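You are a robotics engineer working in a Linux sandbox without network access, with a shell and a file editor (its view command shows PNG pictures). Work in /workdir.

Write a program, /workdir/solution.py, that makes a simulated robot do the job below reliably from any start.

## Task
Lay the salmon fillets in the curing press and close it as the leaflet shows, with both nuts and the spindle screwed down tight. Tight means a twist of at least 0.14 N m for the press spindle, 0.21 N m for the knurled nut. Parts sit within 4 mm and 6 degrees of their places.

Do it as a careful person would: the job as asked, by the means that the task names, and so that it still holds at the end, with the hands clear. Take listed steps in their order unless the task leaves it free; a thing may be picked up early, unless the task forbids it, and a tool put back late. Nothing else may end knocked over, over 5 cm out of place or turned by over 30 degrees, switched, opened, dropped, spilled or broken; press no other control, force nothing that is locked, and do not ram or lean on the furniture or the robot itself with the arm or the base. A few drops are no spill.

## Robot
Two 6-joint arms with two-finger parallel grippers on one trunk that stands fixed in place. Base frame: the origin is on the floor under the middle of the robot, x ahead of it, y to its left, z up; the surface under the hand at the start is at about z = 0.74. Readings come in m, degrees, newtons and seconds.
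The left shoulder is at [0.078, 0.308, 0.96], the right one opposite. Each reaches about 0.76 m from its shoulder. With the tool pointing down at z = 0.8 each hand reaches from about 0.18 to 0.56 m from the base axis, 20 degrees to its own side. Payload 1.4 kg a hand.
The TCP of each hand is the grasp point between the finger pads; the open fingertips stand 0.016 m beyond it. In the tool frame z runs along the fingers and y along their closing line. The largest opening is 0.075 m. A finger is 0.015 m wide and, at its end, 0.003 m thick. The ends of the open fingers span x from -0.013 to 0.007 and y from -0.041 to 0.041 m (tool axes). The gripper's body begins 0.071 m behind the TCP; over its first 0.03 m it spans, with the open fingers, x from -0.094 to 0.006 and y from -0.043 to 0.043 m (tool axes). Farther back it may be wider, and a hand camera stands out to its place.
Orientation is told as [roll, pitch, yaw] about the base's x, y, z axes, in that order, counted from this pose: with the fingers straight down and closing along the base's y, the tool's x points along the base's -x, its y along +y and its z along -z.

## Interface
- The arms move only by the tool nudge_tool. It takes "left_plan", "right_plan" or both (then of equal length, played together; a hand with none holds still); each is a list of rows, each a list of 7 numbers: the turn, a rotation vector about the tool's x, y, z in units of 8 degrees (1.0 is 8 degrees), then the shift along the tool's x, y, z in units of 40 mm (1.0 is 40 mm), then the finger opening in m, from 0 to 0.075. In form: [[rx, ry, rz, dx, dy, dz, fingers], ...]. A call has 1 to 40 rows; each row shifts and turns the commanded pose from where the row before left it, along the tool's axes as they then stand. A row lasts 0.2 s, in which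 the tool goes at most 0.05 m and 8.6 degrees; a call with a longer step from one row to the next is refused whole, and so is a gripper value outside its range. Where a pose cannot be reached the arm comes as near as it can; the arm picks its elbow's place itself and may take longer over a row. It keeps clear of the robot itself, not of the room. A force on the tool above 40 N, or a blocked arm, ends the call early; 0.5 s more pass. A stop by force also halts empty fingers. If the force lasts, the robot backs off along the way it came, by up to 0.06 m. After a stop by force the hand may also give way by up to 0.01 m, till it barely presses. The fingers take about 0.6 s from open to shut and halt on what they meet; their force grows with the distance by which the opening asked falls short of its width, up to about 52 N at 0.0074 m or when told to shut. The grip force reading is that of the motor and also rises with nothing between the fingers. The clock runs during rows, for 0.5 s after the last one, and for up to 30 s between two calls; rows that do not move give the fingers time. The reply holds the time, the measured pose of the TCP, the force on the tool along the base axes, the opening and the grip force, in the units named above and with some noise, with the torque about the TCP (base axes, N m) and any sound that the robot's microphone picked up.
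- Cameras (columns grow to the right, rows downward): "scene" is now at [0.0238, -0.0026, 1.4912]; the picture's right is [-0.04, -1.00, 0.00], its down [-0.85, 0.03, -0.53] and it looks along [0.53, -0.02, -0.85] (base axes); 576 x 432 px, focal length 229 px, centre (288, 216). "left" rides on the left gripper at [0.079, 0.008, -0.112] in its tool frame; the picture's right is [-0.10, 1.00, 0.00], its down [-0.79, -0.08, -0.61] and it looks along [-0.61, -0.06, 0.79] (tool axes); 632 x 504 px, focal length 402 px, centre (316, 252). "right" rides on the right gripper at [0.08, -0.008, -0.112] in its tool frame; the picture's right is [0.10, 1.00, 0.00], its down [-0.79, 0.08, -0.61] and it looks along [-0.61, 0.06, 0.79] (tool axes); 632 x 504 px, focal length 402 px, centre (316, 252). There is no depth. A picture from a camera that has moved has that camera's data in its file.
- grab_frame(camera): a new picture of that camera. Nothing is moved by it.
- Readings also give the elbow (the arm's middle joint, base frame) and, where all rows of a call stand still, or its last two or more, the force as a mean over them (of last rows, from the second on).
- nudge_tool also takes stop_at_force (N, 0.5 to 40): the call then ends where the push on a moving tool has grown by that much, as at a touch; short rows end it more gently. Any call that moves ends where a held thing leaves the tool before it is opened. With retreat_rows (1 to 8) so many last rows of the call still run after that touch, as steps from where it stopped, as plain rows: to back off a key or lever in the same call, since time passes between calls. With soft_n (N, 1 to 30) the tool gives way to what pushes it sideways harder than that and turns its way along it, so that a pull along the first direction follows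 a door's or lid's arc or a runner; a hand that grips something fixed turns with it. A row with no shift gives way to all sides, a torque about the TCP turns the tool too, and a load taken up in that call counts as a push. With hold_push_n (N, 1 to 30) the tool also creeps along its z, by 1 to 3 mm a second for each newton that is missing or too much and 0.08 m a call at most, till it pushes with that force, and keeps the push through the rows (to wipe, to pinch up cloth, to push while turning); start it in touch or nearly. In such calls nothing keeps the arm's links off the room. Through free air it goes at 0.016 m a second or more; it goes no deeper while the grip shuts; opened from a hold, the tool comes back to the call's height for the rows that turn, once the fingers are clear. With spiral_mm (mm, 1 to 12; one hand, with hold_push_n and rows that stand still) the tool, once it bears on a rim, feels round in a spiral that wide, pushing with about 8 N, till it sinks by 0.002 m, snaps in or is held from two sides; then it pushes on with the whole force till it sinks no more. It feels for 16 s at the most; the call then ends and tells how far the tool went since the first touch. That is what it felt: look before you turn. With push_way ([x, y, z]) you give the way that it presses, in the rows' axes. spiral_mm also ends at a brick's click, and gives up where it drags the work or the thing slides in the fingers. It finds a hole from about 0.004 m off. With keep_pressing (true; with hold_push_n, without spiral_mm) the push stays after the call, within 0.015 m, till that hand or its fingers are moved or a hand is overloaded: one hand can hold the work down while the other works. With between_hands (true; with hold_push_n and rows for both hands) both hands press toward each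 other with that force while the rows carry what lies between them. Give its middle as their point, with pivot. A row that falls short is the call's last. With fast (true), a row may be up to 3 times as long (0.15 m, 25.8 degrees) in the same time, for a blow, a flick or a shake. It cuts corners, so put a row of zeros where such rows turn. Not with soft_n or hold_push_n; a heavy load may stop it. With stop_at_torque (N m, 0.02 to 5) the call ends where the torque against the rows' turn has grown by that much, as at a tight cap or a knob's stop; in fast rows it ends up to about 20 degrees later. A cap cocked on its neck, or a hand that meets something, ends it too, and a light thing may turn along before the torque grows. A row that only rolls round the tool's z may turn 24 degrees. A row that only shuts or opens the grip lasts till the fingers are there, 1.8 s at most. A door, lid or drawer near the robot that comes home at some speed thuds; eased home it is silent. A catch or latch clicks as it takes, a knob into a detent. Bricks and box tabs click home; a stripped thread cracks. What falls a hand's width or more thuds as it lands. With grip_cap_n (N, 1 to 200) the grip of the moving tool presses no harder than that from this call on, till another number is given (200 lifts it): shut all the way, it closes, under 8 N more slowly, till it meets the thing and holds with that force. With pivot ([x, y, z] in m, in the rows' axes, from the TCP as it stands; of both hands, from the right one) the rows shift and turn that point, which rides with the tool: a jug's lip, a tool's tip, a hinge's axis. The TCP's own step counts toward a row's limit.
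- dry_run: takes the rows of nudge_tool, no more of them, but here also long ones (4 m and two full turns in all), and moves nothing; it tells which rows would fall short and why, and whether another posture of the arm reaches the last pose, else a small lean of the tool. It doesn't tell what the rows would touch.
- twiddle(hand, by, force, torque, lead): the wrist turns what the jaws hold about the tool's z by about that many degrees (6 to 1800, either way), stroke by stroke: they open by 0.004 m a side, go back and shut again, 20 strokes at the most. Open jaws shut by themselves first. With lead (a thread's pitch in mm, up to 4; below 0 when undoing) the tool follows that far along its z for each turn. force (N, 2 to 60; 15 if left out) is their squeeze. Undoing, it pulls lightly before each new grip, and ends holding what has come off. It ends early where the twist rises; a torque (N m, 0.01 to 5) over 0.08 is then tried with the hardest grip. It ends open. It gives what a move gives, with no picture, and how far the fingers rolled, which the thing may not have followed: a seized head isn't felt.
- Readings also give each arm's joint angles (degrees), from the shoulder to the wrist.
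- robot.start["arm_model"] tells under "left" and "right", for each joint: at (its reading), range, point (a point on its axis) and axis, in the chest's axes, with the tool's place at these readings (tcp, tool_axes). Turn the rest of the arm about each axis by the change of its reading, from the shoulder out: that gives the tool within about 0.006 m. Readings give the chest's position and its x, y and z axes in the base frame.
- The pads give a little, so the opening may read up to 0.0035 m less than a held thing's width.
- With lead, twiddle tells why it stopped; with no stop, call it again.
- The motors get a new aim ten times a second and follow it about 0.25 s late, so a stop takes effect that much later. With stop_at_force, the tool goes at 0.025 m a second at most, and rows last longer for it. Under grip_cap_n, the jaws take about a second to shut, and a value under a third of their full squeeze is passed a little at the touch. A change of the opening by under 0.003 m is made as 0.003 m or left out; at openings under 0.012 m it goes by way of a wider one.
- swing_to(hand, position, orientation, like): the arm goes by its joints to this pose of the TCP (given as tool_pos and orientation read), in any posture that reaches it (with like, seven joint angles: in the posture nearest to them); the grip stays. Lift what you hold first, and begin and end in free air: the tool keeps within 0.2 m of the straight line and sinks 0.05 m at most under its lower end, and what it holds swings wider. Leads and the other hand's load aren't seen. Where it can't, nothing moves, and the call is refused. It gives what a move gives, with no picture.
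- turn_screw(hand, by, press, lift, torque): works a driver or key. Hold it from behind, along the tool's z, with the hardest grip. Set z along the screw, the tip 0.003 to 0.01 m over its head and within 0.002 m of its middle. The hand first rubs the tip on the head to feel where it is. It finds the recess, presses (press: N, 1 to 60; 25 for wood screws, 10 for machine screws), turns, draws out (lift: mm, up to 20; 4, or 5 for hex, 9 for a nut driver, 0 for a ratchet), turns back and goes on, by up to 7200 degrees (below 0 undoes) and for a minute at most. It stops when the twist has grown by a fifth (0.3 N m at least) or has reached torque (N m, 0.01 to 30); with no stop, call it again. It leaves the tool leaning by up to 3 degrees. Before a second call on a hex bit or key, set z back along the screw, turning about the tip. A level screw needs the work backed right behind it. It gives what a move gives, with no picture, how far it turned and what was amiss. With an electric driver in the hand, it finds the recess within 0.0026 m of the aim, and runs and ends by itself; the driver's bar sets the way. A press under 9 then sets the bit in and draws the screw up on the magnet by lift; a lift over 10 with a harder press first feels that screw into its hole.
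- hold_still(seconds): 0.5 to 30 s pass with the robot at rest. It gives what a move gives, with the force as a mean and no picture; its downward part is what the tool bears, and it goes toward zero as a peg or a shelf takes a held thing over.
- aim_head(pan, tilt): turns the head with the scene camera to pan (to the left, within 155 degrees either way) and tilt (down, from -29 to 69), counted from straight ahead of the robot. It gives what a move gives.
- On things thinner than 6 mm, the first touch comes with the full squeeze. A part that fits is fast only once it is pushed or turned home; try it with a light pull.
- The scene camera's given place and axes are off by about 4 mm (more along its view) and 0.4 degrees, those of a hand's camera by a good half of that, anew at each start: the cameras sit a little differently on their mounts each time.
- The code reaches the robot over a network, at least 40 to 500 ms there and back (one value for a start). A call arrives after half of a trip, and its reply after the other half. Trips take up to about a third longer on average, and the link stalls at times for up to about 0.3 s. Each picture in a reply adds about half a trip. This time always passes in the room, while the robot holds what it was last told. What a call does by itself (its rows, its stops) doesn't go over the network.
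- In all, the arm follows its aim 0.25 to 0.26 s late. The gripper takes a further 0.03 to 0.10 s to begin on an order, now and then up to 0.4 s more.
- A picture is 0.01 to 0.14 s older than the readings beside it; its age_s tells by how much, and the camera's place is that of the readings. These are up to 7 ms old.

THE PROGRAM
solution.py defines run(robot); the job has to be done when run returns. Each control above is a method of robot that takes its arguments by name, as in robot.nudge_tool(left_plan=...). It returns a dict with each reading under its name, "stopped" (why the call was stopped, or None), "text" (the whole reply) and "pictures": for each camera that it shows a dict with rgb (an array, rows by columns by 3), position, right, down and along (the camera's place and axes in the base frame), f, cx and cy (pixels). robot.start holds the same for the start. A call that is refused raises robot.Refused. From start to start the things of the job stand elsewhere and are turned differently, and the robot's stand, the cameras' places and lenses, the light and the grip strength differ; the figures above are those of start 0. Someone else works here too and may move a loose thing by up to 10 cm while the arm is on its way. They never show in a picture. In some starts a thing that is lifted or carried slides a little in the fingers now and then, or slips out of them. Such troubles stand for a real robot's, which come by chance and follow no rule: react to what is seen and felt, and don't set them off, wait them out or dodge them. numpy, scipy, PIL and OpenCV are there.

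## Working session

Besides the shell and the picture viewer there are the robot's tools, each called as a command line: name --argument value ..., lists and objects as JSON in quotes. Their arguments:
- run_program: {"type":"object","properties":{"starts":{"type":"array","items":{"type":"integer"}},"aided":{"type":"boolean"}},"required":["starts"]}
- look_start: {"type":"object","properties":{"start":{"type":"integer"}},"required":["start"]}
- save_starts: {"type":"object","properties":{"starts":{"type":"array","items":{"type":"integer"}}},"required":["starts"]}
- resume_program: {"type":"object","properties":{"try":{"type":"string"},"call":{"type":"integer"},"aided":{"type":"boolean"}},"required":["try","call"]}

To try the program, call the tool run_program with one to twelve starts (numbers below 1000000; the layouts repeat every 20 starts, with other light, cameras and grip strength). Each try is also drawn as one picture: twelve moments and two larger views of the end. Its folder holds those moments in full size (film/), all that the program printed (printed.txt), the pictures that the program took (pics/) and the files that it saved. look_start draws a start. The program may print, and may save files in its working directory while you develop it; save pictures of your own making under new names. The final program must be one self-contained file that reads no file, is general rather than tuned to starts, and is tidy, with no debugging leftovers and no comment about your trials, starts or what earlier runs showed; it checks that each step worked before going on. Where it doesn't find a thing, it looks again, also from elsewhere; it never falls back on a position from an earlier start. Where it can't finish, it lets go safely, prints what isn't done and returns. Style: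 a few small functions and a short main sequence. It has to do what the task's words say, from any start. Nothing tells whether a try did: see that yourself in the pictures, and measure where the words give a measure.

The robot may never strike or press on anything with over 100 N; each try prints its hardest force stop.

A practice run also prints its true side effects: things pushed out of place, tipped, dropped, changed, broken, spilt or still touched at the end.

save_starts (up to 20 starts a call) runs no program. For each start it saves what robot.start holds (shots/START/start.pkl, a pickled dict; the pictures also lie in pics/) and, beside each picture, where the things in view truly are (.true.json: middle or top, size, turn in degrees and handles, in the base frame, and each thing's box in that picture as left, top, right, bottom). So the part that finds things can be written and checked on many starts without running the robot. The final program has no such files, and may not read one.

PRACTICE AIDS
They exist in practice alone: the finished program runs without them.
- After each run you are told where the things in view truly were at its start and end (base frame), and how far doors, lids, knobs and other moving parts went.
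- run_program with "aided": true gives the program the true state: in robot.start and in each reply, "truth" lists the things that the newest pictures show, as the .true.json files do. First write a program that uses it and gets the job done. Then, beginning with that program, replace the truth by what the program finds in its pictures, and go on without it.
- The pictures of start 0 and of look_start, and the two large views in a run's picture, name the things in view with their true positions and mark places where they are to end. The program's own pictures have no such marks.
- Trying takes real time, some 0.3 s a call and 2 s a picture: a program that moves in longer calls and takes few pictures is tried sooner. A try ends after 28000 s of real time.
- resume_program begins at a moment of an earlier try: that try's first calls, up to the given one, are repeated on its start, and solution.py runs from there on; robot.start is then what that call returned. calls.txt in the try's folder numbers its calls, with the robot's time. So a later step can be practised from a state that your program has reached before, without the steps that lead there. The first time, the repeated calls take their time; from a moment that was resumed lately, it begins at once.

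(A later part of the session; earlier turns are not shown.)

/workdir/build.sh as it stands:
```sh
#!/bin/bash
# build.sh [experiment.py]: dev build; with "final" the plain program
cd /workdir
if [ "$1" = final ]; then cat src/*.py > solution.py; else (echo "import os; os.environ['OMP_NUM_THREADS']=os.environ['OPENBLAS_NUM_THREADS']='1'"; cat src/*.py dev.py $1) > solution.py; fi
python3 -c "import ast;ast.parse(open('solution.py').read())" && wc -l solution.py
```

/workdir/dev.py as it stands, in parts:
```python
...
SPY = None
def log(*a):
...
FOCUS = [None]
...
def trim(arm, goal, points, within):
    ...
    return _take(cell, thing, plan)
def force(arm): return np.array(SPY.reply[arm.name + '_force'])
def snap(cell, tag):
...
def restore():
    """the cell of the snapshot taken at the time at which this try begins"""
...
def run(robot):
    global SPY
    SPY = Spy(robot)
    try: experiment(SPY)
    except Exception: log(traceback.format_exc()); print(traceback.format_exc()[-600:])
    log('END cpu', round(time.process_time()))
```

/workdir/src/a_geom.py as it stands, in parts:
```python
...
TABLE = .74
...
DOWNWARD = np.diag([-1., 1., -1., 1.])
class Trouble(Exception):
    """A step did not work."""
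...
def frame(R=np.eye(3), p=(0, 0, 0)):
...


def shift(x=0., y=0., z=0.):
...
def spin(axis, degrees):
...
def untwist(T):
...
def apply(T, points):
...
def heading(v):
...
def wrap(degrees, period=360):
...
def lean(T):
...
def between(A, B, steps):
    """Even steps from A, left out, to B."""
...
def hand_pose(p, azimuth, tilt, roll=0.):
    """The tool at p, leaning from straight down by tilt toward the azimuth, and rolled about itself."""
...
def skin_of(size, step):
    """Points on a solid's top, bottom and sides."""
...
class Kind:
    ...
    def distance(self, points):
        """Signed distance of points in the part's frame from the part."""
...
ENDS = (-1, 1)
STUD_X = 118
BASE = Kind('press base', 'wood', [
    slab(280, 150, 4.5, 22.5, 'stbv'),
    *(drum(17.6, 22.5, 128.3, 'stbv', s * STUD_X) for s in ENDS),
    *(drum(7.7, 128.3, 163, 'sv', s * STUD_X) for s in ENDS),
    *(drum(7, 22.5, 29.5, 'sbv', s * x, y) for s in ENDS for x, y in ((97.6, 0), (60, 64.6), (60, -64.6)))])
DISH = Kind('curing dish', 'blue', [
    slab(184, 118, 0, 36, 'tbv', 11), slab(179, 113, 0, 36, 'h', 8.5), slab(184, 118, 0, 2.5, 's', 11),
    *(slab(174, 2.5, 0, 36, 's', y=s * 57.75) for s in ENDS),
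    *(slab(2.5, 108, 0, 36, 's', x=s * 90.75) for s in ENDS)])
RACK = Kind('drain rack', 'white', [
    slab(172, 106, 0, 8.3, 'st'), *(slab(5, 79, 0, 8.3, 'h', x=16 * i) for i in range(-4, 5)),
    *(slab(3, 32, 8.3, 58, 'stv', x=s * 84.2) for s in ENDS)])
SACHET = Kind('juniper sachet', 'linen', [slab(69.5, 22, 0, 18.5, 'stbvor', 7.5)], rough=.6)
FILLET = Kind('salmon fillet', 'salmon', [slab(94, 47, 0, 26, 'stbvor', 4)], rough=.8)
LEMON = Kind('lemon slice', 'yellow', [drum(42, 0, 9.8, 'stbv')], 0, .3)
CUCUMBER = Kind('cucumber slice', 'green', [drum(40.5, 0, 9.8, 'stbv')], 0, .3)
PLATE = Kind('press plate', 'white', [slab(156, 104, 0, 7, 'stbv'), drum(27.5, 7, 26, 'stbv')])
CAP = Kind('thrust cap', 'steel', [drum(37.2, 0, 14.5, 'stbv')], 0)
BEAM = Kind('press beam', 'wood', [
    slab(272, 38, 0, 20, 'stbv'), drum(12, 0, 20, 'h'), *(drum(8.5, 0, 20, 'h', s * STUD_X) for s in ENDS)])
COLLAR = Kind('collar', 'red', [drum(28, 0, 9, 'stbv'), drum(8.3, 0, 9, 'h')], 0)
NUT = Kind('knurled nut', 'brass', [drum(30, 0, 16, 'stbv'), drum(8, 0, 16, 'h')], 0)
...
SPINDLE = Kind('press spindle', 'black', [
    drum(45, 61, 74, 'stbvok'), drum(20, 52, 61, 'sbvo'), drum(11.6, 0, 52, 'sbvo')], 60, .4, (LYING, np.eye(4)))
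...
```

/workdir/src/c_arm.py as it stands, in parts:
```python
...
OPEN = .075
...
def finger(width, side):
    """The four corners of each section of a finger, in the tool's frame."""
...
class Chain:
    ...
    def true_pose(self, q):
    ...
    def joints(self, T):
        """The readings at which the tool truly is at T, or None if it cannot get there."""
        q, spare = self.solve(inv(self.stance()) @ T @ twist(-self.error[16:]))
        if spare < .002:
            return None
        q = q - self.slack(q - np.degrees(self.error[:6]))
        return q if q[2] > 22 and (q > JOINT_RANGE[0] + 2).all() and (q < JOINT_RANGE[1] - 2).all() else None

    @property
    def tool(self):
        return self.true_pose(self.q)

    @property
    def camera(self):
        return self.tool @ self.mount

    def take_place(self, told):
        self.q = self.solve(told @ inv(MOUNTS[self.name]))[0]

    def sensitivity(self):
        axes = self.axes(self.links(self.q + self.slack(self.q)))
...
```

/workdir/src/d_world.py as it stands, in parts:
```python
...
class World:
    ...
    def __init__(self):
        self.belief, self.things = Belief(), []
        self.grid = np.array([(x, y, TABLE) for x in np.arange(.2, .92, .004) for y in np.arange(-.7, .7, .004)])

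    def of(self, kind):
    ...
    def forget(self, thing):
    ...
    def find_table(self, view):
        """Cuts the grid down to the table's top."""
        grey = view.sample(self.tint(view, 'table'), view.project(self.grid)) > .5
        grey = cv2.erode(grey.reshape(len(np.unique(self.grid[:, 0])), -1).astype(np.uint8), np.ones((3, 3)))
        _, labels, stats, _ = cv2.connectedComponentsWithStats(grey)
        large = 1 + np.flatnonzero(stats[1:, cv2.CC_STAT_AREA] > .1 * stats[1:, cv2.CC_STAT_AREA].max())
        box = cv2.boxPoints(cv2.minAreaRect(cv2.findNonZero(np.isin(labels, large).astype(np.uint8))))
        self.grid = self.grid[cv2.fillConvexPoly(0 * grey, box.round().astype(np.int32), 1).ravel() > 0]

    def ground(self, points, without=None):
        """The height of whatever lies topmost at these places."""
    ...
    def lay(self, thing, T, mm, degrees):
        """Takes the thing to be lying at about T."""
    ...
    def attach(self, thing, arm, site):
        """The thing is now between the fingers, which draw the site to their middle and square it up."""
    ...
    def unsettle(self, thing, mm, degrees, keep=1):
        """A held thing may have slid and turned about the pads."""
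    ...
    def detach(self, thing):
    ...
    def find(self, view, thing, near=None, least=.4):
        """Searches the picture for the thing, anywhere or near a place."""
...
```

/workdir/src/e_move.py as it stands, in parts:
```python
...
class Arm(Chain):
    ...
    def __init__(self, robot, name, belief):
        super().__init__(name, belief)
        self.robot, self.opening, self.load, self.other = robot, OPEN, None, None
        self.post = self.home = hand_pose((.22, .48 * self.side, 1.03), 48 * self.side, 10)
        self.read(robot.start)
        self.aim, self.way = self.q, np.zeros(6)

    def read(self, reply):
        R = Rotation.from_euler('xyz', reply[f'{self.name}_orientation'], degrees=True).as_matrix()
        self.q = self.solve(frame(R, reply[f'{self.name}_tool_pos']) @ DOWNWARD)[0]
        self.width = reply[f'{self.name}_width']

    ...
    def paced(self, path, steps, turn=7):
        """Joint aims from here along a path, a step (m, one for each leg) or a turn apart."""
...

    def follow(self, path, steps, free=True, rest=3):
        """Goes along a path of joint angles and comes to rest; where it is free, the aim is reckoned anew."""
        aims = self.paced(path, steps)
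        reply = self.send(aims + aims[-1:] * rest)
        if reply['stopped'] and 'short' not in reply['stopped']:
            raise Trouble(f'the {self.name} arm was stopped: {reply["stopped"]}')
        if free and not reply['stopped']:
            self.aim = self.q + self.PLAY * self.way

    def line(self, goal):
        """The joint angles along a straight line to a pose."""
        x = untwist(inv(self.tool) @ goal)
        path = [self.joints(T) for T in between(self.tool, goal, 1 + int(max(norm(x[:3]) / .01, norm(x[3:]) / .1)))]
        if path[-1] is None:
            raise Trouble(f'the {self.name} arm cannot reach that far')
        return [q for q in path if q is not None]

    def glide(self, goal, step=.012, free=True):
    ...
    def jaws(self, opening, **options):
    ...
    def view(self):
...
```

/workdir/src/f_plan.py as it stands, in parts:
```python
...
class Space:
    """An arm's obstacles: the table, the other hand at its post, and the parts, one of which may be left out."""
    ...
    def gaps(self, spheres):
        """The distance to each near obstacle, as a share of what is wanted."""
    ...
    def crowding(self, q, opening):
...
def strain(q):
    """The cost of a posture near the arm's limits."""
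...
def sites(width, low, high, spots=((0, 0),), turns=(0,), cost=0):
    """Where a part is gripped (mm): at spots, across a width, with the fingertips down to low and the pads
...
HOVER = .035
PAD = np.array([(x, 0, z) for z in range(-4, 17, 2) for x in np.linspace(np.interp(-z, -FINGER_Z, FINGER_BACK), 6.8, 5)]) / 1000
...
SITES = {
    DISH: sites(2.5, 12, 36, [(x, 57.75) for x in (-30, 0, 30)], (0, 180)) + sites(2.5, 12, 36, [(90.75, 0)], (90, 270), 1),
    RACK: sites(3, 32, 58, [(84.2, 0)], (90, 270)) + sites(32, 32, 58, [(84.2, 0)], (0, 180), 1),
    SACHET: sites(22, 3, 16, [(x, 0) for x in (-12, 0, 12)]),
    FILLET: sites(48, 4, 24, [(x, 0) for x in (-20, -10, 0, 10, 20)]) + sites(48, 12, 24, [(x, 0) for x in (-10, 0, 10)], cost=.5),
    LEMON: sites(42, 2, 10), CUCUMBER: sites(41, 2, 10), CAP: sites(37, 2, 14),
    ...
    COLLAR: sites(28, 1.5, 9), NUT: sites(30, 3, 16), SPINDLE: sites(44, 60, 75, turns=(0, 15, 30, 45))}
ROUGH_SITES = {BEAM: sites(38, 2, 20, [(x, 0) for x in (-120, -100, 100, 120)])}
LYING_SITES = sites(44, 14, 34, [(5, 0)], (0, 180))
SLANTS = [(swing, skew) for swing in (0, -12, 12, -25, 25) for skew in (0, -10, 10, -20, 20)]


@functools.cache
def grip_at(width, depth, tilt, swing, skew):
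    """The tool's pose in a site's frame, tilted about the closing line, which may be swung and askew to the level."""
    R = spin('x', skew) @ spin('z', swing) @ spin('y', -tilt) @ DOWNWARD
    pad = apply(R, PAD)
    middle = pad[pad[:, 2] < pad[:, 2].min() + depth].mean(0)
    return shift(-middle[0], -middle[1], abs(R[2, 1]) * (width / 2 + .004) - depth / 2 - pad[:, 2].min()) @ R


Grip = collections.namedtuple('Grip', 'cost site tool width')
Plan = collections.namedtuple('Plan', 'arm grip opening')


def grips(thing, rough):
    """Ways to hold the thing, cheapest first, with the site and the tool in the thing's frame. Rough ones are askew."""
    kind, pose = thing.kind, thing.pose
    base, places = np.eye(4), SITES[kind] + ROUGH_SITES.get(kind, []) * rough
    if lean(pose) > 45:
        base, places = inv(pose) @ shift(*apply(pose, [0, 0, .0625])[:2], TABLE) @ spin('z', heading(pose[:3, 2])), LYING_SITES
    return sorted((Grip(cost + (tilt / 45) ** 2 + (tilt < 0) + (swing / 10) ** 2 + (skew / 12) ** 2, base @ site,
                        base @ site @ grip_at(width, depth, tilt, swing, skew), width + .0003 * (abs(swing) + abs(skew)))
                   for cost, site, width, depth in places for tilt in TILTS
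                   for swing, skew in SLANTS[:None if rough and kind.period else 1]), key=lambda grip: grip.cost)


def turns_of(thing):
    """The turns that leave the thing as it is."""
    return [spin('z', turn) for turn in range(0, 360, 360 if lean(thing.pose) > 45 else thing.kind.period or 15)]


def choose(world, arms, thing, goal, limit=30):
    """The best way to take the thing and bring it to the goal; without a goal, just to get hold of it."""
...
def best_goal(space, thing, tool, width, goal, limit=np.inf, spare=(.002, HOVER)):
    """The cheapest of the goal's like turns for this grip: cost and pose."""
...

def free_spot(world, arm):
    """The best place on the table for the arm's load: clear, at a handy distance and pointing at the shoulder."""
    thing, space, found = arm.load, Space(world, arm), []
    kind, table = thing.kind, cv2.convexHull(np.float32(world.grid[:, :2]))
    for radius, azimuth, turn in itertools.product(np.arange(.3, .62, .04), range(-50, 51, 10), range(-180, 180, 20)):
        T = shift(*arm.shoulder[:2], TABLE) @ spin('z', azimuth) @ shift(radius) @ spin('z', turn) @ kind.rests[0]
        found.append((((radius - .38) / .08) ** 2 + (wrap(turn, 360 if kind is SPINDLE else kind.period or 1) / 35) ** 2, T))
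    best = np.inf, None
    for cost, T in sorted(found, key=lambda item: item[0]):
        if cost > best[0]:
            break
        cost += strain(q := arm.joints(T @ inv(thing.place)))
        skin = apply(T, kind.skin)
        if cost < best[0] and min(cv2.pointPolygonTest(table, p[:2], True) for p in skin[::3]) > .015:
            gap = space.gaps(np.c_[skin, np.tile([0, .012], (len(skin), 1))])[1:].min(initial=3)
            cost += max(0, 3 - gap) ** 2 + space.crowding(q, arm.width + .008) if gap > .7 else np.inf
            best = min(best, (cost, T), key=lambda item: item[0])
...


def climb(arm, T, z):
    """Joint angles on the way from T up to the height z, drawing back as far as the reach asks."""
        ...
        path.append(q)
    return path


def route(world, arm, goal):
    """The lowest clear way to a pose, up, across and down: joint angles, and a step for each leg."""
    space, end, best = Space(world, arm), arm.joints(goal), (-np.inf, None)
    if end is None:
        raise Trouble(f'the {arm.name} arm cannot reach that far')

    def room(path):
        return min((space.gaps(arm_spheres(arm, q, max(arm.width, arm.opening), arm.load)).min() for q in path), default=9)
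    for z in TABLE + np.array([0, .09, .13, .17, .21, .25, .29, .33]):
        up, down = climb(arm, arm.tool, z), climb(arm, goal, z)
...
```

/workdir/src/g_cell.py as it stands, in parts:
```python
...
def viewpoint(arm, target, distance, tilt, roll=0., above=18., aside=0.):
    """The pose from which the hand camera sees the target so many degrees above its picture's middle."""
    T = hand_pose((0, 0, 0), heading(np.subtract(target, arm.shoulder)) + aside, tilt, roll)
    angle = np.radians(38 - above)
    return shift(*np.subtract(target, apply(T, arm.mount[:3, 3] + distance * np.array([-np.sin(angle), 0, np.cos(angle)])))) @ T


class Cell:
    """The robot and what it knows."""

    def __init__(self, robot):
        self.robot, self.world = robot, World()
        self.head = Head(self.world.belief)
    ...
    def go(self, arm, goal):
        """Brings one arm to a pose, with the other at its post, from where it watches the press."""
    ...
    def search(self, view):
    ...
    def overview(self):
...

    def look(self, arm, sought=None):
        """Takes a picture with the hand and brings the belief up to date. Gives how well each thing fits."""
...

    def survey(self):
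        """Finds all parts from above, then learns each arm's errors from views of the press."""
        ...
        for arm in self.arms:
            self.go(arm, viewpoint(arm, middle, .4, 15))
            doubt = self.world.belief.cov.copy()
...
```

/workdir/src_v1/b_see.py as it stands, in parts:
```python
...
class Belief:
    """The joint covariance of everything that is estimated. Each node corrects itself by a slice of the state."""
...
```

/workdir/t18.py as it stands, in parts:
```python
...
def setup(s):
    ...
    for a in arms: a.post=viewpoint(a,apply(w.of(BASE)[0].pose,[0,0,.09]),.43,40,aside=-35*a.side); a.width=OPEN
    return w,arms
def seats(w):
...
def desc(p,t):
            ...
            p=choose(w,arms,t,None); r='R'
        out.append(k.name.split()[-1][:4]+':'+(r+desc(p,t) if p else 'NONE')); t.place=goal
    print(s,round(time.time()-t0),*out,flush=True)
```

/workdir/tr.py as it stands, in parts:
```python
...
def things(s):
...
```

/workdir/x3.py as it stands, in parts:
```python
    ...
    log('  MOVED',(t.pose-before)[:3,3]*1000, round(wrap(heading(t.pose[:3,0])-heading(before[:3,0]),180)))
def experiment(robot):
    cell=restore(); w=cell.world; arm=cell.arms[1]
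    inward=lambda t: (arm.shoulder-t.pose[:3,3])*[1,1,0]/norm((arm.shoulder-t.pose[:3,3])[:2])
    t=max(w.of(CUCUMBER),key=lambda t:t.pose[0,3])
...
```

```bash
cd /workdir
python3 - <<'E'
def sub(f,a,b):
    s=open(f).read(); assert s.count(a)>=1,(f,a); open(f,'w').write(s.replace(a,b,1))
f='src/f_plan.py'; s=open(f).read()
a=s.index("ROUGH_SITES = "); b=s.index("def turns_of(")
s=s[:a]+'''LYING_SITES = sites(44, 14, 34, [(5, 0)], (0, 180))
Grip = collections.namedtuple('Grip', 'cost site tool width')
Plan = collections.namedtuple('Plan', 'arm grip opening')


@functools.cache
def grip_at(depth, tilt, swing):
    """The tool's pose in a site's frame, tilted about the closing line, which is level but may be swung."""
    R = spin('z', swing) @ spin('y', -tilt) @ DOWNWARD
    pad = apply(R, PAD)
    middle = pad[pad[:, 2] < pad[:, 2].min() + depth].mean(0)
    return shift(-middle[0], -middle[1], -depth / 2 - pad[:, 2].min()) @ R


def grips(thing, rough):
    """Ways to hold the thing, cheapest first, with the site and the tool in the thing's frame. Rough ones are swung."""
    kind, pose = thing.kind, thing.pose
    base, places = np.eye(4), SITES[kind]
    if lean(pose) > 45:
        base, places = inv(pose) @ shift(*apply(pose, [0, 0, .0625])[:2], TABLE) @ spin('z', heading(pose[:3, 2])), LYING_SITES
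    swings = (0, -15, 15, -30, 30, -42, 42) if rough and kind in (FILLET, SACHET, SPINDLE) else (0,)
    return sorted((Grip(cost + (tilt / 45) ** 2 + (tilt < 0) + (swing / 15) ** 2, base @ site,
                        base @ site @ grip_at(depth, tilt, swing), width + .0004 * abs(swing))
                   for cost, site, width, depth in places for tilt in TILTS for swing in swings), key=lambda grip: grip.cost)


'''+s[b:]
a=s.index("def free_spot("); b=s.index("def climb(")
s=s[:a]+'''def awkward(arm, kind, T):
    """The cost of a place on the table: things lie best at a handy distance, pointing at the shoulder."""
    way = T[:3, 3] - arm.shoulder
    turn = wrap(heading(T[:3, 2 if lean(T) > 45 else 0]) - heading(way), 360 if kind is SPINDLE else kind.period or 1)
    return ((norm(way[:2]) - .38) / .08) ** 2 + (turn / 35) ** 2


def elbow_room(world, space, kind, T):
    """The least distance of a thing at T from the table's edge and from other things."""
    skin = apply(T, kind.skin)
    inside = min(cv2.pointPolygonTest(world.rim, p[:2], True) for p in apply(T, skin_of(kind.body, 1)))
    return min(inside, .02 * space.gaps(np.c_[skin, np.tile([0, .02], (len(skin), 1))])[1:].min(initial=3))


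def free_spot(world, arm):
    """The best place on the table for the arm's load."""
    thing, space, best = arm.load, Space(world, arm), (np.inf, None)
    spots = [shift(*arm.shoulder[:2], TABLE) @ spin('z', azimuth) @ shift(radius) @ spin('z', turn) @ thing.kind.rests[0]
             for radius in np.arange(.3, .62, .04) for azimuth in range(-50, 51, 10) for turn in range(0, 360, 20)]
    for cost, i in sorted((awkward(arm, thing.kind, T), i) for i, T in enumerate(spots)):
        q = arm.joints(spots[i] @ inv(thing.place)) if cost < best[0] else None
        if cost + strain(q) < best[0] and (room := elbow_room(world, space, thing.kind, spots[i])) > .008:
            cost += strain(q) + max(0, 3 - room / .012) ** 2 + space.crowding(q, arm.width + .008)
            best = min(best, (cost, spots[i]), key=lambda item: item[0])
    if best[1] is None:
        raise Trouble(f'there is no place to set the {thing.kind.name} down')
    return best[1]


def touches(arm, point, rolls):
    """Tool poses that set the closed fingertips' lowest edge on a point."""
    for tilt, roll, aside in itertools.product((25, 35, 45, 52, 57, 61, 65), rolls, (0, -25, 25, -50, 50)):
        T = hand_pose((0, 0, 0), heading(point - arm.shoulder) + aside, tilt, roll)
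        tips = apply(T, [finger(0, side)[0] for side in ENDS]).reshape(-1, 3)
        yield shift(*point - tips[tips[:, 2] < tips[:, 2].min() + .0005].mean(0)) @ T


def pulls(arm, thing):
    """Ways to draw a thing with the fingertips: a cost, the point where they catch it and the legs of their path.
    The beam is hooked by a hole, other things behind their far edge or as near to that as the arm gets."""
    def leg(degrees, length):
        return spin('z', degrees)[:3, 0] * length
    if thing.kind is BEAM:
        ways = [leg(degrees, length) for degrees in range(0, 360, 30) for length in (.05, .1, .15)]
        for end, first, second in itertools.product(ENDS, ways, ways):
            if first @ second > 0:
                yield 10 * (norm(first) + norm(second)), apply(thing.pose, [end * STUD_X / 1000, 0, .02]), (first, second)
        return
    skin = apply(thing.pose, np.vstack([skin_of(size, .003) for size in thing.kind.solids]))
    middle = skin.mean(0)
    for aside, short, length in itertools.product((0, -25, 25, -50, 50), np.arange(0, .045, .007), (.03, .05, .08)):
        way = leg(heading(arm.shoulder - middle) + aside, 1)
        strip = skin[abs(np.cross(skin - middle, way)[:, 2]) < .005]
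        point = middle + way * (((strip - middle) @ way).min() - .008 + short)
        yield 200 * short + (aside / 30) ** 2, np.r_[point[:2], strip[:, 2].max()], (way * length,)


def trail(thing, point, legs):
    """The poses that the thing takes as it is drawn; the beam follows its hook like a trailer."""
    T, poses = thing.pose, []
    for step in (leg / count for leg in legs for count in [round(norm(leg) / .01)] for _ in range(count)):
        tail = (T[:3, 3] - point) * [1, 1, 0]
        turn = np.degrees(np.cross(step, tail)[2] / norm(tail) / .19) if thing.kind is BEAM else 0
        T, point = shift(*point + step) @ spin('z', turn) @ shift(*-point) @ T, point + step
        poses.append(T)
    return poses


def choose_pull(world, arms, thing):
    """The pull that leaves the thing handiest: the arm, the tool's pose at the catch, the legs, the thing's last pose."""
    spaces, starts = {arm: Space(world, arm, thing) for arm in arms}, {}
    options = [(cost + awkward(arm, thing.kind, poses[-1]), arm, point, legs, poses) for arm in arms
               for cost, point, legs in pulls(arm, thing) if norm((point - arm.shoulder)[:2]) < .77
               for poses in [trail(thing, point, legs)]]
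    least = min(.005, elbow_room(world, spaces[arms[0]], thing.kind, thing.pose) - .001)
    for _, arm, point, legs, poses in sorted(options, key=lambda option: option[0]):
        space = spaces[arm]

        def cost(T):
            q = arm.joints(T)
            return np.inf if q is None or arm.joints(shift(z=.012) @ T) is None else strain(q) + space.crowding(q, 0)
        if (key := (arm, *point)) not in starts:
            found = [(cost(T), T) for T in touches(arm, point, (0, -45, 45) + (-90, 90) * (thing.kind is not BEAM))]
            starts[key] = [T for c, T in sorted(found, key=lambda item: item[0]) if c < np.inf]
        if starts[key] and all(elbow_room(world, space, thing.kind, T) > least for T in poses[::-1]):
            for T in starts[key][:12]:
                if all(cost(shift(*move) @ T) < np.inf for move in np.cumsum(np.repeat(legs, 3, 0) / 3, 0)):
                    return arm, T, legs, poses[-1]
    raise Trouble(f'the {thing.kind.name} is out of reach')


'''+s[b:]
s=s.replace('''    return path


def route(''','''    return path


def above(arm, T, height):
    """The pose that the arm comes to when it climbs from T."""
    path = climb(arm, T, T[2, 3] + height)
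    if path is None:
        raise Trouble(f'the {arm.name} arm cannot reach that far')
    return arm.true_pose(path[-1])


def route(''')
open(f,'w').write(s)
sub('src/d_world.py',"ravel() > 0]\n","ravel() > 0]\n        self.rim = cv2.convexHull(np.float32(self.grid[:, :2]))\n")
sub('src/d_world.py',"self.belief, self.things = Belief(), []","self.belief, self.things, self.rim = Belief(), [], None")
sub('src/e_move.py','''    def follow(self, path, steps, free=True, rest=3):
        """Goes along a path of joint angles and comes to rest; where it is free, the aim is reckoned anew."""
        aims = self.paced(path, steps)
''','''    def follow(self, path, steps, free=True, rest=3):
        """Goes along a path of joint angles and comes to rest; where it is free, the aim is reckoned anew."""
        aims = self.paced(path, steps)
''')
sub('src/e_move.py','''    def line(self, goal):
        """The joint angles along a straight line to a pose."""
        x = untwist(inv(self.tool) @ goal)
        path = [self.joints(T) for T in between(self.tool, goal, 1 + int(max(norm(x[:3]) / .01, norm(x[3:]) / .1)))]
''','''    def line(self, *goals):
        """The joint angles along straight lines through these poses."""
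        path = [self.joints(T) for A, B in zip((self.tool, *goals), goals) for x in [untwist(inv(A) @ B)]
                for T in between(A, B, 1 + int(max(norm(x[:3]) / .01, norm(x[3:]) / .1)))]
''')
f='src/g_cell.py'; s=open(f).read()
s=s.replace("self.go(arm, viewpoint(arm, middle, .4, 15))","self.go(arm, viewpoint(arm, middle, .4, 15))")
s=s.replace('''    T = hand_pose((0, 0, 0), heading(np.subtract(target, arm.shoulder)) + aside, tilt, roll)
    angle = np.radians(38 - above)
    return shift(*np.subtract(target, apply(T, arm.mount[:3, 3] + distance * np.array([-np.sin(angle), 0, np.cos(angle)])))) @ T
''','''    angle = np.radians(38 - above)
    seen = arm.mount[:3, 3] + distance * np.array([-np.sin(angle), 0, np.cos(angle)])
    for more in range(0, 40, 3):
        T = hand_pose((0, 0, 0), heading(np.subtract(target, arm.shoulder)) + aside, tilt + more, roll)
        T = shift(*np.subtract(target, apply(T, seen))) @ T
        if strain(arm.joints(T)) < 1.5:
            break
    return T
''')
s=s.replace('''    def look(self, arm''','''    def locate(self, kind, near):
        """The loose thing of that kind that is nearest to a place. If none is known, it is looked for from all sides."""
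        def views():
            yield self.overview()
            for arm, target in itertools.product(self.arms, ((.4, .05), (.42, .35), (.68, .3), (.68, 0))):
                self.go(arm, viewpoint(arm, (target[0], target[1] * arm.side, TABLE), .42, 10))
                self.look(arm)
                yield self.last
        pictures = views()
        while not (things := [thing for thing in self.world.of(kind) if thing.loose]):
            if (view := next(pictures, None)) is None:
                raise Trouble(f'the {kind.name} was not found')
            self.search(view)
        return min(things, key=lambda thing: norm(thing.pose[:3, 3] - near))

    def look(self, arm''')
open(f,'w').write(s)
E
cat > src/h_skill.py <<'E'


# ---------------------------------------------------------------- taking and putting

SQUEEZE = {FILLET: 5, LEMON: 4, CUCUMBER: 4, SACHET: 5}
CROSS = np.array([[1, 0, 0], [-1, 0, 0], [0, 1, 0], [0, -1, 0]])
FINGERTIPS = [0, 0, .01] + .025 * CROSS


def confirm(cell, arm, thing):
    """Looks whether the thing still lies where it was."""
    before = thing.pose
    share = cell.look(arm, thing).get(thing)
    if share is not None and share < .45:
        cell.world.forget(thing)
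        raise Trouble(f'the {thing.kind.name} is not where it was')
    if thing.kind.distance(apply(inv(before) @ thing.pose, thing.kind.skin)).max() > .008:
        raise Trouble(f'the {thing.kind.name} has moved')


def approach(cell, arm, thing, tool, height=0.):
    """Brings the tool from above to a height over a pose that counts from the thing."""
    cell.go(arm, above(arm, thing.pose @ tool, .05))
    confirm(cell, arm, thing)
    arm.follow(arm.line(above(arm, thing.pose @ tool, .025), shift(z=height) @ thing.pose @ tool), .012)
    confirm(cell, arm, thing)
    arm.trim(shift(z=height) @ thing.pose @ tool, FINGERTIPS, .0014)


def rise(arm):
    arm.follow(climb(arm, arm.tool, arm.tool[2, 3] + HOVER), .012)


def take(cell, thing, plan):
    arm = plan.arm
    arm.opening = plan.opening
    approach(cell, arm, thing, plan.grip.tool)
    arm.jaws(0, grip_cap_n=SQUEEZE.get(thing.kind, 200))
    cell.world.attach(thing, arm, plan.grip.site)
    arm.held = plan.grip.width
    rise(arm)
    check_hold(cell, arm)


def check_hold(cell, arm, witness=False):
    """Measures how the load sits in the hand; the other hand may watch too."""
    thing = arm.load
    cell.world.unsettle(thing, .5, 1)
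    shares = [cell.look(eye).get(thing) for eye in (arm.other, arm)[not witness:]]
    if not arm.holding or max([share for share in shares if share is not None], default=1) < .4:
        raise Trouble(f'the {thing.kind.name} is not in the hand as it should be')


def align(cell, arm, goal, within):
    """Brings the load to a pose, which is reckoned anew after each look."""
    thing = arm.load
    points = CROSS * np.maximum(thing.kind.box[1], .025)
    for _ in range(3):
        check_hold(cell, arm, True)
        miss = norm(arm.miss(goal(), apply(thing.place, points)), axis=1).max()
        arm.trim(goal(), apply(thing.place, points), within)
        if miss < within + .002:
            return


def release(cell, arm):
    thing = arm.load
    cell.world.detach(thing)
    arm.jaws(arm.width + .008)
    rise(arm)
    cell.look(arm, thing)


def put(cell, arm, support, seat, entry):
    """Lowers the load to its seat on the support, lined up at the height where it enters and again at the end."""
    thing = arm.load

    def goal(z):
        return shift(z=z) @ support.pose @ seat @ inv(thing.place)
    cell.go(arm, goal(entry + .02))
    align(cell, arm, lambda: goal(entry + .02), .004)
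    for z in sorted({entry + .004, .004}, reverse=True):
        arm.glide(goal(z))
        align(cell, arm, lambda: goal(z), .001)
    arm.glide(goal(-.002), .005, free=False)
    check_hold(cell, arm, True)
    release(cell, arm)
    cell.look(arm.other, thing)


def set_down(cell, arm):
    """Lays the load on a free part of the table."""
    spot = free_spot(cell.world, arm)
    cell.go(arm, above(arm, spot @ inv(arm.load.place), .02))
    cell.look(arm)
    arm.glide(shift(z=-.001) @ spot @ inv(arm.load.place), .006, free=False)
    release(cell, arm)


def draw(cell, thing):
    """Draws a thing that cannot be gripped closer with the closed fingertips."""
    arm, catch, legs, end = choose_pull(cell.world, cell.arms, thing)
    arm.opening, tool = 0, inv(thing.pose) @ catch
    approach(cell, arm, thing, tool, .004)
    down = shift(z=-.006 if thing.kind is BEAM else -.004) @ thing.pose @ tool
    arm.follow(arm.line(down, *(shift(*move) @ down for move in np.cumsum(legs, 0))), .007, free=False)
    rise(arm)
    cell.world.lay(thing, end, 10, 10)
    cell.world.forget(thing)
    cell.world.find(arm.view(), thing, end[:3, 3])


def recover(cell):
    """Gets the working hand empty and clear after a trouble."""
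    arm = cell.out
    if arm.load and arm.holding:
        set_down(cell, arm)
    elif arm.load:
        cell.world.forget(arm.load)
        cell.world.detach(arm.load)
E
cat > src/m_main.py <<'E'


# ---------------------------------------------------------------- the job

Step = collections.namedtuple('Step', 'kind support seat entry')


def step(kind, x, y, z, turn=0, entry=0, on=BASE):
    return Step(kind, on, shift(x / 1000, y / 1000, z / 1000) @ spin('z', turn), entry / 1000)


LEAFLET_STEPS = [
    step(DISH, 0, 0, 22.5, entry=8), step(RACK, 0, 0, 25, entry=34),
    step(SACHET, 0, 0, 33.3, 90), step(FILLET, 46, 0, 33.3, 90), step(FILLET, -46, 0, 33.3, 90),
    step(CUCUMBER, 46, -23, 59.3), step(LEMON, -46, -23, 59.3), step(LEMON, 46, 23, 59.3), step(CUCUMBER, -46, 23, 59.3),
    step(PLATE, 0, 0, 69, entry=14), step(CAP, 0, 0, 16, entry=10, on=PLATE), step(BEAM, 0, 0, 128.3, entry=36),
    *(step(COLLAR, end * STUD_X, 0, 148.3, entry=16) for end in ENDS),
    *(step(NUT, end * STUD_X, 0, 157.3, entry=7) for end in ENDS), step(SPINDLE, 0, 0, 99, entry=50)]


def seated(thing, goal):
    off = inv(goal) @ thing.pose
    turn = wrap(heading(off[:3, 0]), thing.kind.period or 1)
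    return norm(off[:2, 3]) < .0025 and abs(off[2, 3]) < .003 and abs(turn) < 3 and lean(off) < 3.5


def advance(cell, thing, task, support):
    """Puts the thing in its place, or if no grip allows that, somewhere handier."""
    goal = support.pose @ task.seat
    if plan := choose(cell.world, cell.arms, thing, goal):
        take(cell, thing, plan)
        _, goal = best_goal(Space(cell.world, plan.arm), thing, inv(thing.place), plan.arm.width, goal)
        if goal is None:
            raise Trouble(f'the {thing.kind.name} cannot be put in place with this grip')
        put(cell, plan.arm, support, inv(support.pose) @ goal, task.entry)
    elif plan := choose(cell.world, cell.arms, thing, None):
        take(cell, thing, plan)
        set_down(cell, plan.arm)
    else:
        draw(cell, thing)


def install(cell, task):
    support = cell.world.of(task.support)[0]
    for _ in range(10):
        try:
            recover(cell)
            thing = cell.locate(task.kind, apply(support.pose, task.seat[:3, 3]))
            if seated(thing, support.pose @ task.seat):
                thing.placed = True
                return thing
            advance(cell, thing, task, support)
        except Trouble as trouble:
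            print(f'{task.kind.name}: {trouble}')
    raise Trouble(f'the {task.kind.name} is not in its place')
E
python3 - <<'E'
def sub(f,a,b):
    s=open(f).read(); assert s.count(a)>=1,(f,a); open(f,'w').write(s.replace(a,b,1))
sub('/workdir/src/e_move.py',"self.robot, self.opening, self.load, self.other = robot, OPEN, None, None","self.robot, self.opening, self.load, self.held, self.other = robot, OPEN, None, 0, None")
sub('/workdir/src/e_move.py',"    def read(self","    @property\n    def holding(self):\n        return self.width > .4 * self.held\n\n    def read(self")
s=open('/workdir/dev.py').read()
s=s.replace("def force(arm)",'''_print = print
def print(*a, **k):
    if 'file' in k: return _print(*a, **k)
    log('PRINT', *a)
_pull = choose_pull
def choose_pull(world, arms, thing):
    FOCUS[0] = thing; t0 = time.process_time(); r = _pull(world, arms, thing)
    log('PULL', short(thing), thing.pose[:3, 3] * 1000, r[0].name, 'catch', r[1][:3, 3] * 1000, 'q', r[0].joints(r[1]), 'legs', *[l[:2] * 1000 for l in r[2]], f'{time.process_time() - t0:.0f}s'); return r
_spot = free_spot
def free_spot(world, arm):
    T = _spot(world, arm); log('SPOT', T[:3, 3] * 1000, round(heading(T[:3, 2 if lean(T) > 45 else 0]))); return T
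_seated = seated
def seated(thing, goal):
    r = _seated(thing, goal); off = inv(goal) @ thing.pose
    if norm(off[:3, 3]) < .05: log('SEATED' if r else 'NOT SEATED', short(thing), off[:3, 3] * 1000, f'turn {wrap(heading(off[:3, 0]), thing.kind.period or 1):.1f} lean {lean(off):.1f}')
    return r
def steps(cell, upto=99):
    for i, task in list(enumerate(LEAFLET_STEPS))[getattr(cell, 'done', 0):upto]:
        install(cell, task); cell.done = i + 1; snap(cell, f'{i} {task.kind.name}')
def begin(robot):
    if SPY.time > 5: return restore()
    cell = Cell(robot); cell.survey(); snap(cell, 'survey'); return cell
def force(arm)''')
s=s.replace("print(traceback.format_exc()[-600:])","_print(traceback.format_exc()[-150:])")
open('/workdir/dev.py','w').write(s)
open('/workdir/x4.py','w').write("def experiment(robot):\n    steps(begin(robot),11)\n")
s=open('/workdir/t18.py').read()
s=s.replace("    return w,arms","    w.rim=cv2.convexHull(np.float32(w.grid[:,:2]))\n    return w,arms")
s=s.replace("        out.append(k.name","""        if p is None or r:
          for i in range(3):
            if choose(w,arms,t,goal): out.append('ok'); break
            p=choose(w,arms,t,None)
            if p:
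                t.holder=p.arm; t.place=inv(p.grip.tool); p.arm.load=t; p.arm.width=p.grip.width; T=free_spot(w,p.arm); t.holder=p.arm.load=None; t.place=T; out.append(f'[{k.name[-5:]} R{desc(p,t)}->{(T[:2,3]*100).round()}]'); continue
            try: a,c,legs,end=choose_pull(w,arms,t); out.append(f'[{k.name[-5:]} P{a.name[0]} q{a.joints(c)[[2,5]].round()} {[(l[:2]*100).round().tolist() for l in legs]}]'); t.place=end
            except Trouble as e: out.append(f'[{e}]'); break
          t.place=goal; continue
        if 0: out.append(k.name""").replace("; t.place=goal\n    print","\n        t.place=goal\n    print")
open('/workdir/t18.py','w').write(s)
E
python3 t18.py
```

```text
[array([ -7.0952,  -0.0854, 100.7535,  64.893 ,  50.5404, -65.1798]), array([  8.9113,   6.8546,  93.192 ,  59.693 ,  54.4579, -56.7721])]Traceback (most recent call last):
  File "/workdir/t18.py", line 32, in <module>
    t.holder=p.arm; t.place=inv(p.grip.tool); p.arm.load=t; p.arm.width=p.grip.width; T=free_spot(w,p.arm); t.holder=p.arm.load=None; t.place=T; out.append(f'[{k.name[-5:]} R{desc(p,t)}->{(T[:2,3]*100).round()}]'); continue
                                                                                        ~~~~~~~~~^^^^^^^^^
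  File "/workdir/src/f_plan.py", line 177, in free_spot
    raise Trouble(f'there is no place to set the {thing.kind.name} down')
lib.Trouble: there is no place to set the press spindle down
```

```bash
cd /workdir && python3 - <<'E'
def sub(f,a,b):
    s=open(f).read(); assert s.count(a)>=1,(f,a); open(f,'w').write(s.replace(a,b,1))
sub('src/f_plan.py','''    spots = [shift(*arm.shoulder[:2], TABLE) @ spin('z', azimuth) @ shift(radius) @ spin('z', turn) @ thing.kind.rests[0]
''','''    rest = min((thing.kind.rests[0] @ spin('z', side - heading(thing.place[1])) for side in (90, 270)),
               key=lambda T: (T @ inv(thing.place))[2, 2])
    spots = [shift(*arm.shoulder[:2], TABLE) @ spin('z', azimuth) @ shift(radius) @ spin('z', turn) @ rest
''')
E
python3 t18.py
```

```text
[array([ -7.0952,  -0.0854, 100.7535,  64.893 ,  50.5404, -65.1798]), array([  8.9113,   6.8546,  93.192 ,  59.693 ,  54.4579, -56.7721])]
0 9 [slice Pr q[  33. -101.] [[-8.0, -0.0]]] ok [ beam Pl q[ 57. -22.] [[-7.0, 13.0], [-13.0, 7.0]]] ok [indle Pr q[47.  3.] [[-8.0, -2.0]]] [indle Rr5.4/t45x0sw30->[30.  2.]] ok
1 9 [ beam Pr q[ 56. -46.] [[-0.0, -15.0], [-9.0, -5.0]]] ok [indle Rr2.8/t54x0sw-15->[ 47. -36.]] ok
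2 10 [ beam Pr q[ 71. -26.] [[-0.0, -15.0], [-15.0, 0.0]]] ok
5 10 [t cap Pr q[48. 81.] [[-8.0, -3.0]]] ok [ beam Pl q[68. 59.] [[5.0, 0.0], [0.0, 5.0]]] ok
6 11 [ beam Pr q[ 51. -17.] [[-0.0, -15.0], [-13.0, -8.0]]] [ beam Rr2.6/t20x0->[ 45. -44.]] [ beam Rr1.9/t-0x-2->[ 45. -44.]] [indle Pr q[ 33. -98.] [[-8.0, -1.0]]] [indle Rr3.2/t54x-0sw15->[34. -7.]] ok
9 8 [ beam Pr q[ 56. -43.] [[-13.0, 7.0], [-13.0, -8.0]]] ok [indle Rr2.0/t54x2->[29. -2.]] ok
12 10 [slice Pr q[ 34. 102.] [[-8.0, -2.0]]] ok [ beam Pr q[59. -1.] [[-0.0, -10.0], [-13.0, -8.0]]] [ beam Rr3.5/t20x0->[ 59. -21.]] ok
13 12 [ beam Pr q[67. -3.] [[-0.0, -15.0], [-13.0, -8.0]]] ok [ollar Rl2.6/t20->[39. 49.]] ok [indle Rr10.0/t54x0sw42->[29. -2.]] ok
14 8 [ beam Pr q[58.  1.] [[-10.0, 0.0], [-15.0, 0.0]]] ok [indle Rr9.3/t50x1sw42->[29. -2.]] ok
17 11 [t cap Pr q[ 42. -88.] [[-8.0, -1.0]]] ok [ beam Pl q[59.  2.] [[-7.0, 13.0], [-15.0, 0.0]]] ok [the press spindle is out of reach]
```

```bash
cd /workdir && ./build.sh x4.py
```

```text
1538 solution.py
```

run_program --starts '[0,5]' --aided true

```text
start 0: the program ran to its end; ended at 155 s after 84 calls; force stops 0; side effects: none; picture: runs/015_start0/film.png
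truly, at the start (base frame, m): press base middle [0.483, 0.052, 0.822], turned -92.0 degrees; curing dish middle [0.41, 0.313, 0.758], turned -88.0 degrees; drain rack middle [0.551, 0.307, 0.769], turned -94.0 degrees; salmon fillet middle [0.419, -0.144, 0.761], turned -96.0 degrees; lemon slice middle [0.6, -0.437, 0.745], turned -83.0 degrees; cucumber slice middle [0.79, -0.255, 0.745], turned 90.0 degrees; salmon fillet middle [0.426, -0.273, 0.761], turned -150.0 degrees; lemon slice middle [0.347, -0.438, 0.745], turned 117.0 degrees; cucumber slice middle [0.475, -0.418, 0.745], turned 26.0 degrees; juniper sachet middle [0.367, 0.023, 0.749], turned -174.0 degrees; press plate middle [0.589, -0.182, 0.753], turned -172.0 degrees; press beam middle [0.637, 0.065, 0.75], turned -92.0 degrees; collar middle [0.554, 0.467, 0.744], turned 6.0 degrees; collar middle [0.649, 0.298, 0.744], turned -110.0 degrees; press spindle middle [0.728, -0.151, 0.756], turned -171.0 degrees; knurled nut middle [0.362, 0.144, 0.748], turned 136.0 degrees
truly, at the end (base frame, m): press base middle [0.483, 0.052, 0.822], turned -92.0 degrees; curing dish middle [0.484, 0.053, 0.782], turned -92.0 degrees; drain rack middle [0.439, 0.301, 0.769], turned -180.0 degrees; salmon fillet middle [0.419, -0.144, 0.761], turned -96.0 degrees; lemon slice middle [0.6, -0.437, 0.745], turned -83.0 degrees; cucumber slice middle [0.79, -0.255, 0.745], turned 90.0 degrees; salmon fillet middle [0.426, -0.273, 0.761], turned -150.0 degrees; lemon slice middle [0.347, -0.438, 0.745], turned 117.0 degrees; cucumber slice middle [0.475, -0.418, 0.745], turned 26.0 degrees; juniper sachet middle [0.367, 0.023, 0.749], turned -174.0 degrees; press plate middle [0.589, -0.182, 0.753], turned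 -172.0 degrees; thrust cap middle [0.546, -0.3, 0.748], turned -104.0 degrees; press beam middle [0.637, 0.065, 0.75], turned -92.0 degrees; collar middle [0.554, 0.467, 0.744], turned 6.0 degrees; collar middle [0.649, 0.298, 0.744], turned -110.0 degrees; press spindle middle [0.728, -0.151, 0.756], turned -171.0 degrees
^
Refused: row 1 steps farther than a row can; nothing moved

start 5: the program ran to its end; ended at 178 s after 109 calls; force stops 0; side effects: cure sachet is still touched; picture: runs/015_start5/film.png
truly, at the start (base frame, m): press base middle [0.48, 0.121, 0.822], turned -89.0 degrees; curing dish middle [0.366, 0.416, 0.758], turned 85.0 degrees; drain rack middle [0.51, 0.381, 0.769], turned -88.0 degrees; salmon fillet middle [0.372, -0.082, 0.761], turned -94.0 degrees; lemon slice middle [0.302, -0.228, 0.752], turned 150.0 degrees; cucumber slice middle [0.709, -0.24, 0.745], turned -141.0 degrees; salmon fillet middle [0.37, -0.157, 0.761], turned -88.0 degrees; lemon slice middle [0.461, -0.385, 0.745], turned -139.0 degrees; cucumber slice middle [0.436, -0.294, 0.751], turned -88.0 degrees; juniper sachet middle [0.325, 0.1, 0.749], turned -3.0 degrees; press plate middle [0.536, -0.199, 0.753], turned 2.0 degrees; thrust cap middle [0.709, -0.062, 0.748], turned -105.0 degrees; press beam middle [0.611, 0.111, 0.75], turned -90.0 degrees; collar middle [0.601, 0.476, 0.744], turned -92.0 degrees; press spindle middle [0.592, -0.377, 0.756], turned -31.0 degrees; knurled nut middle [0.33, 0.026, 0.748], turned 139.0 degrees
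truly, at the end (base frame, m): press base middle [0.48, 0.121, 0.822], turned -89.0 degrees; curing dish middle [0.48, 0.12, 0.782], turned -89.0 degrees; drain rack middle [0.479, 0.121, 0.797], turned 91.0 degrees; salmon fillet middle [0.372, -0.082, 0.761], turned -94.0 degrees; lemon slice middle [0.302, -0.228, 0.752], turned 150.0 degrees; salmon fillet middle [0.37, -0.157, 0.761], turned -88.0 degrees; lemon slice middle [0.461, -0.385, 0.745], turned -139.0 degrees; cucumber slice middle [0.436, -0.294, 0.751], turned -88.0 degrees; juniper sachet middle [0.322, 0.101, 0.784], turned -2.0 degrees; press plate middle [0.536, -0.199, 0.753], turned 2.0 degrees; thrust cap middle [0.709, -0.062, 0.748], turned -105.0 degrees; press beam middle [0.611, 0.111, 0.75], turned -90.0 degrees; collar middle [0.601, 0.476, 0.744], turned -92.0 degrees; collar middle [0.604, 0.305, 0.744], turned -107.0 degrees; press spindle middle [0.592, -0.377, 0.756], turned -31.0 degrees; knurled nut middle [0.33, 0.026, 0.748], turned 139.0 degrees
.py", line 1430, in install
    raise Trouble(f'the {task.kind.name} is not in its place')
<run_path>.Trouble: the juniper sachet is not in its place
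```

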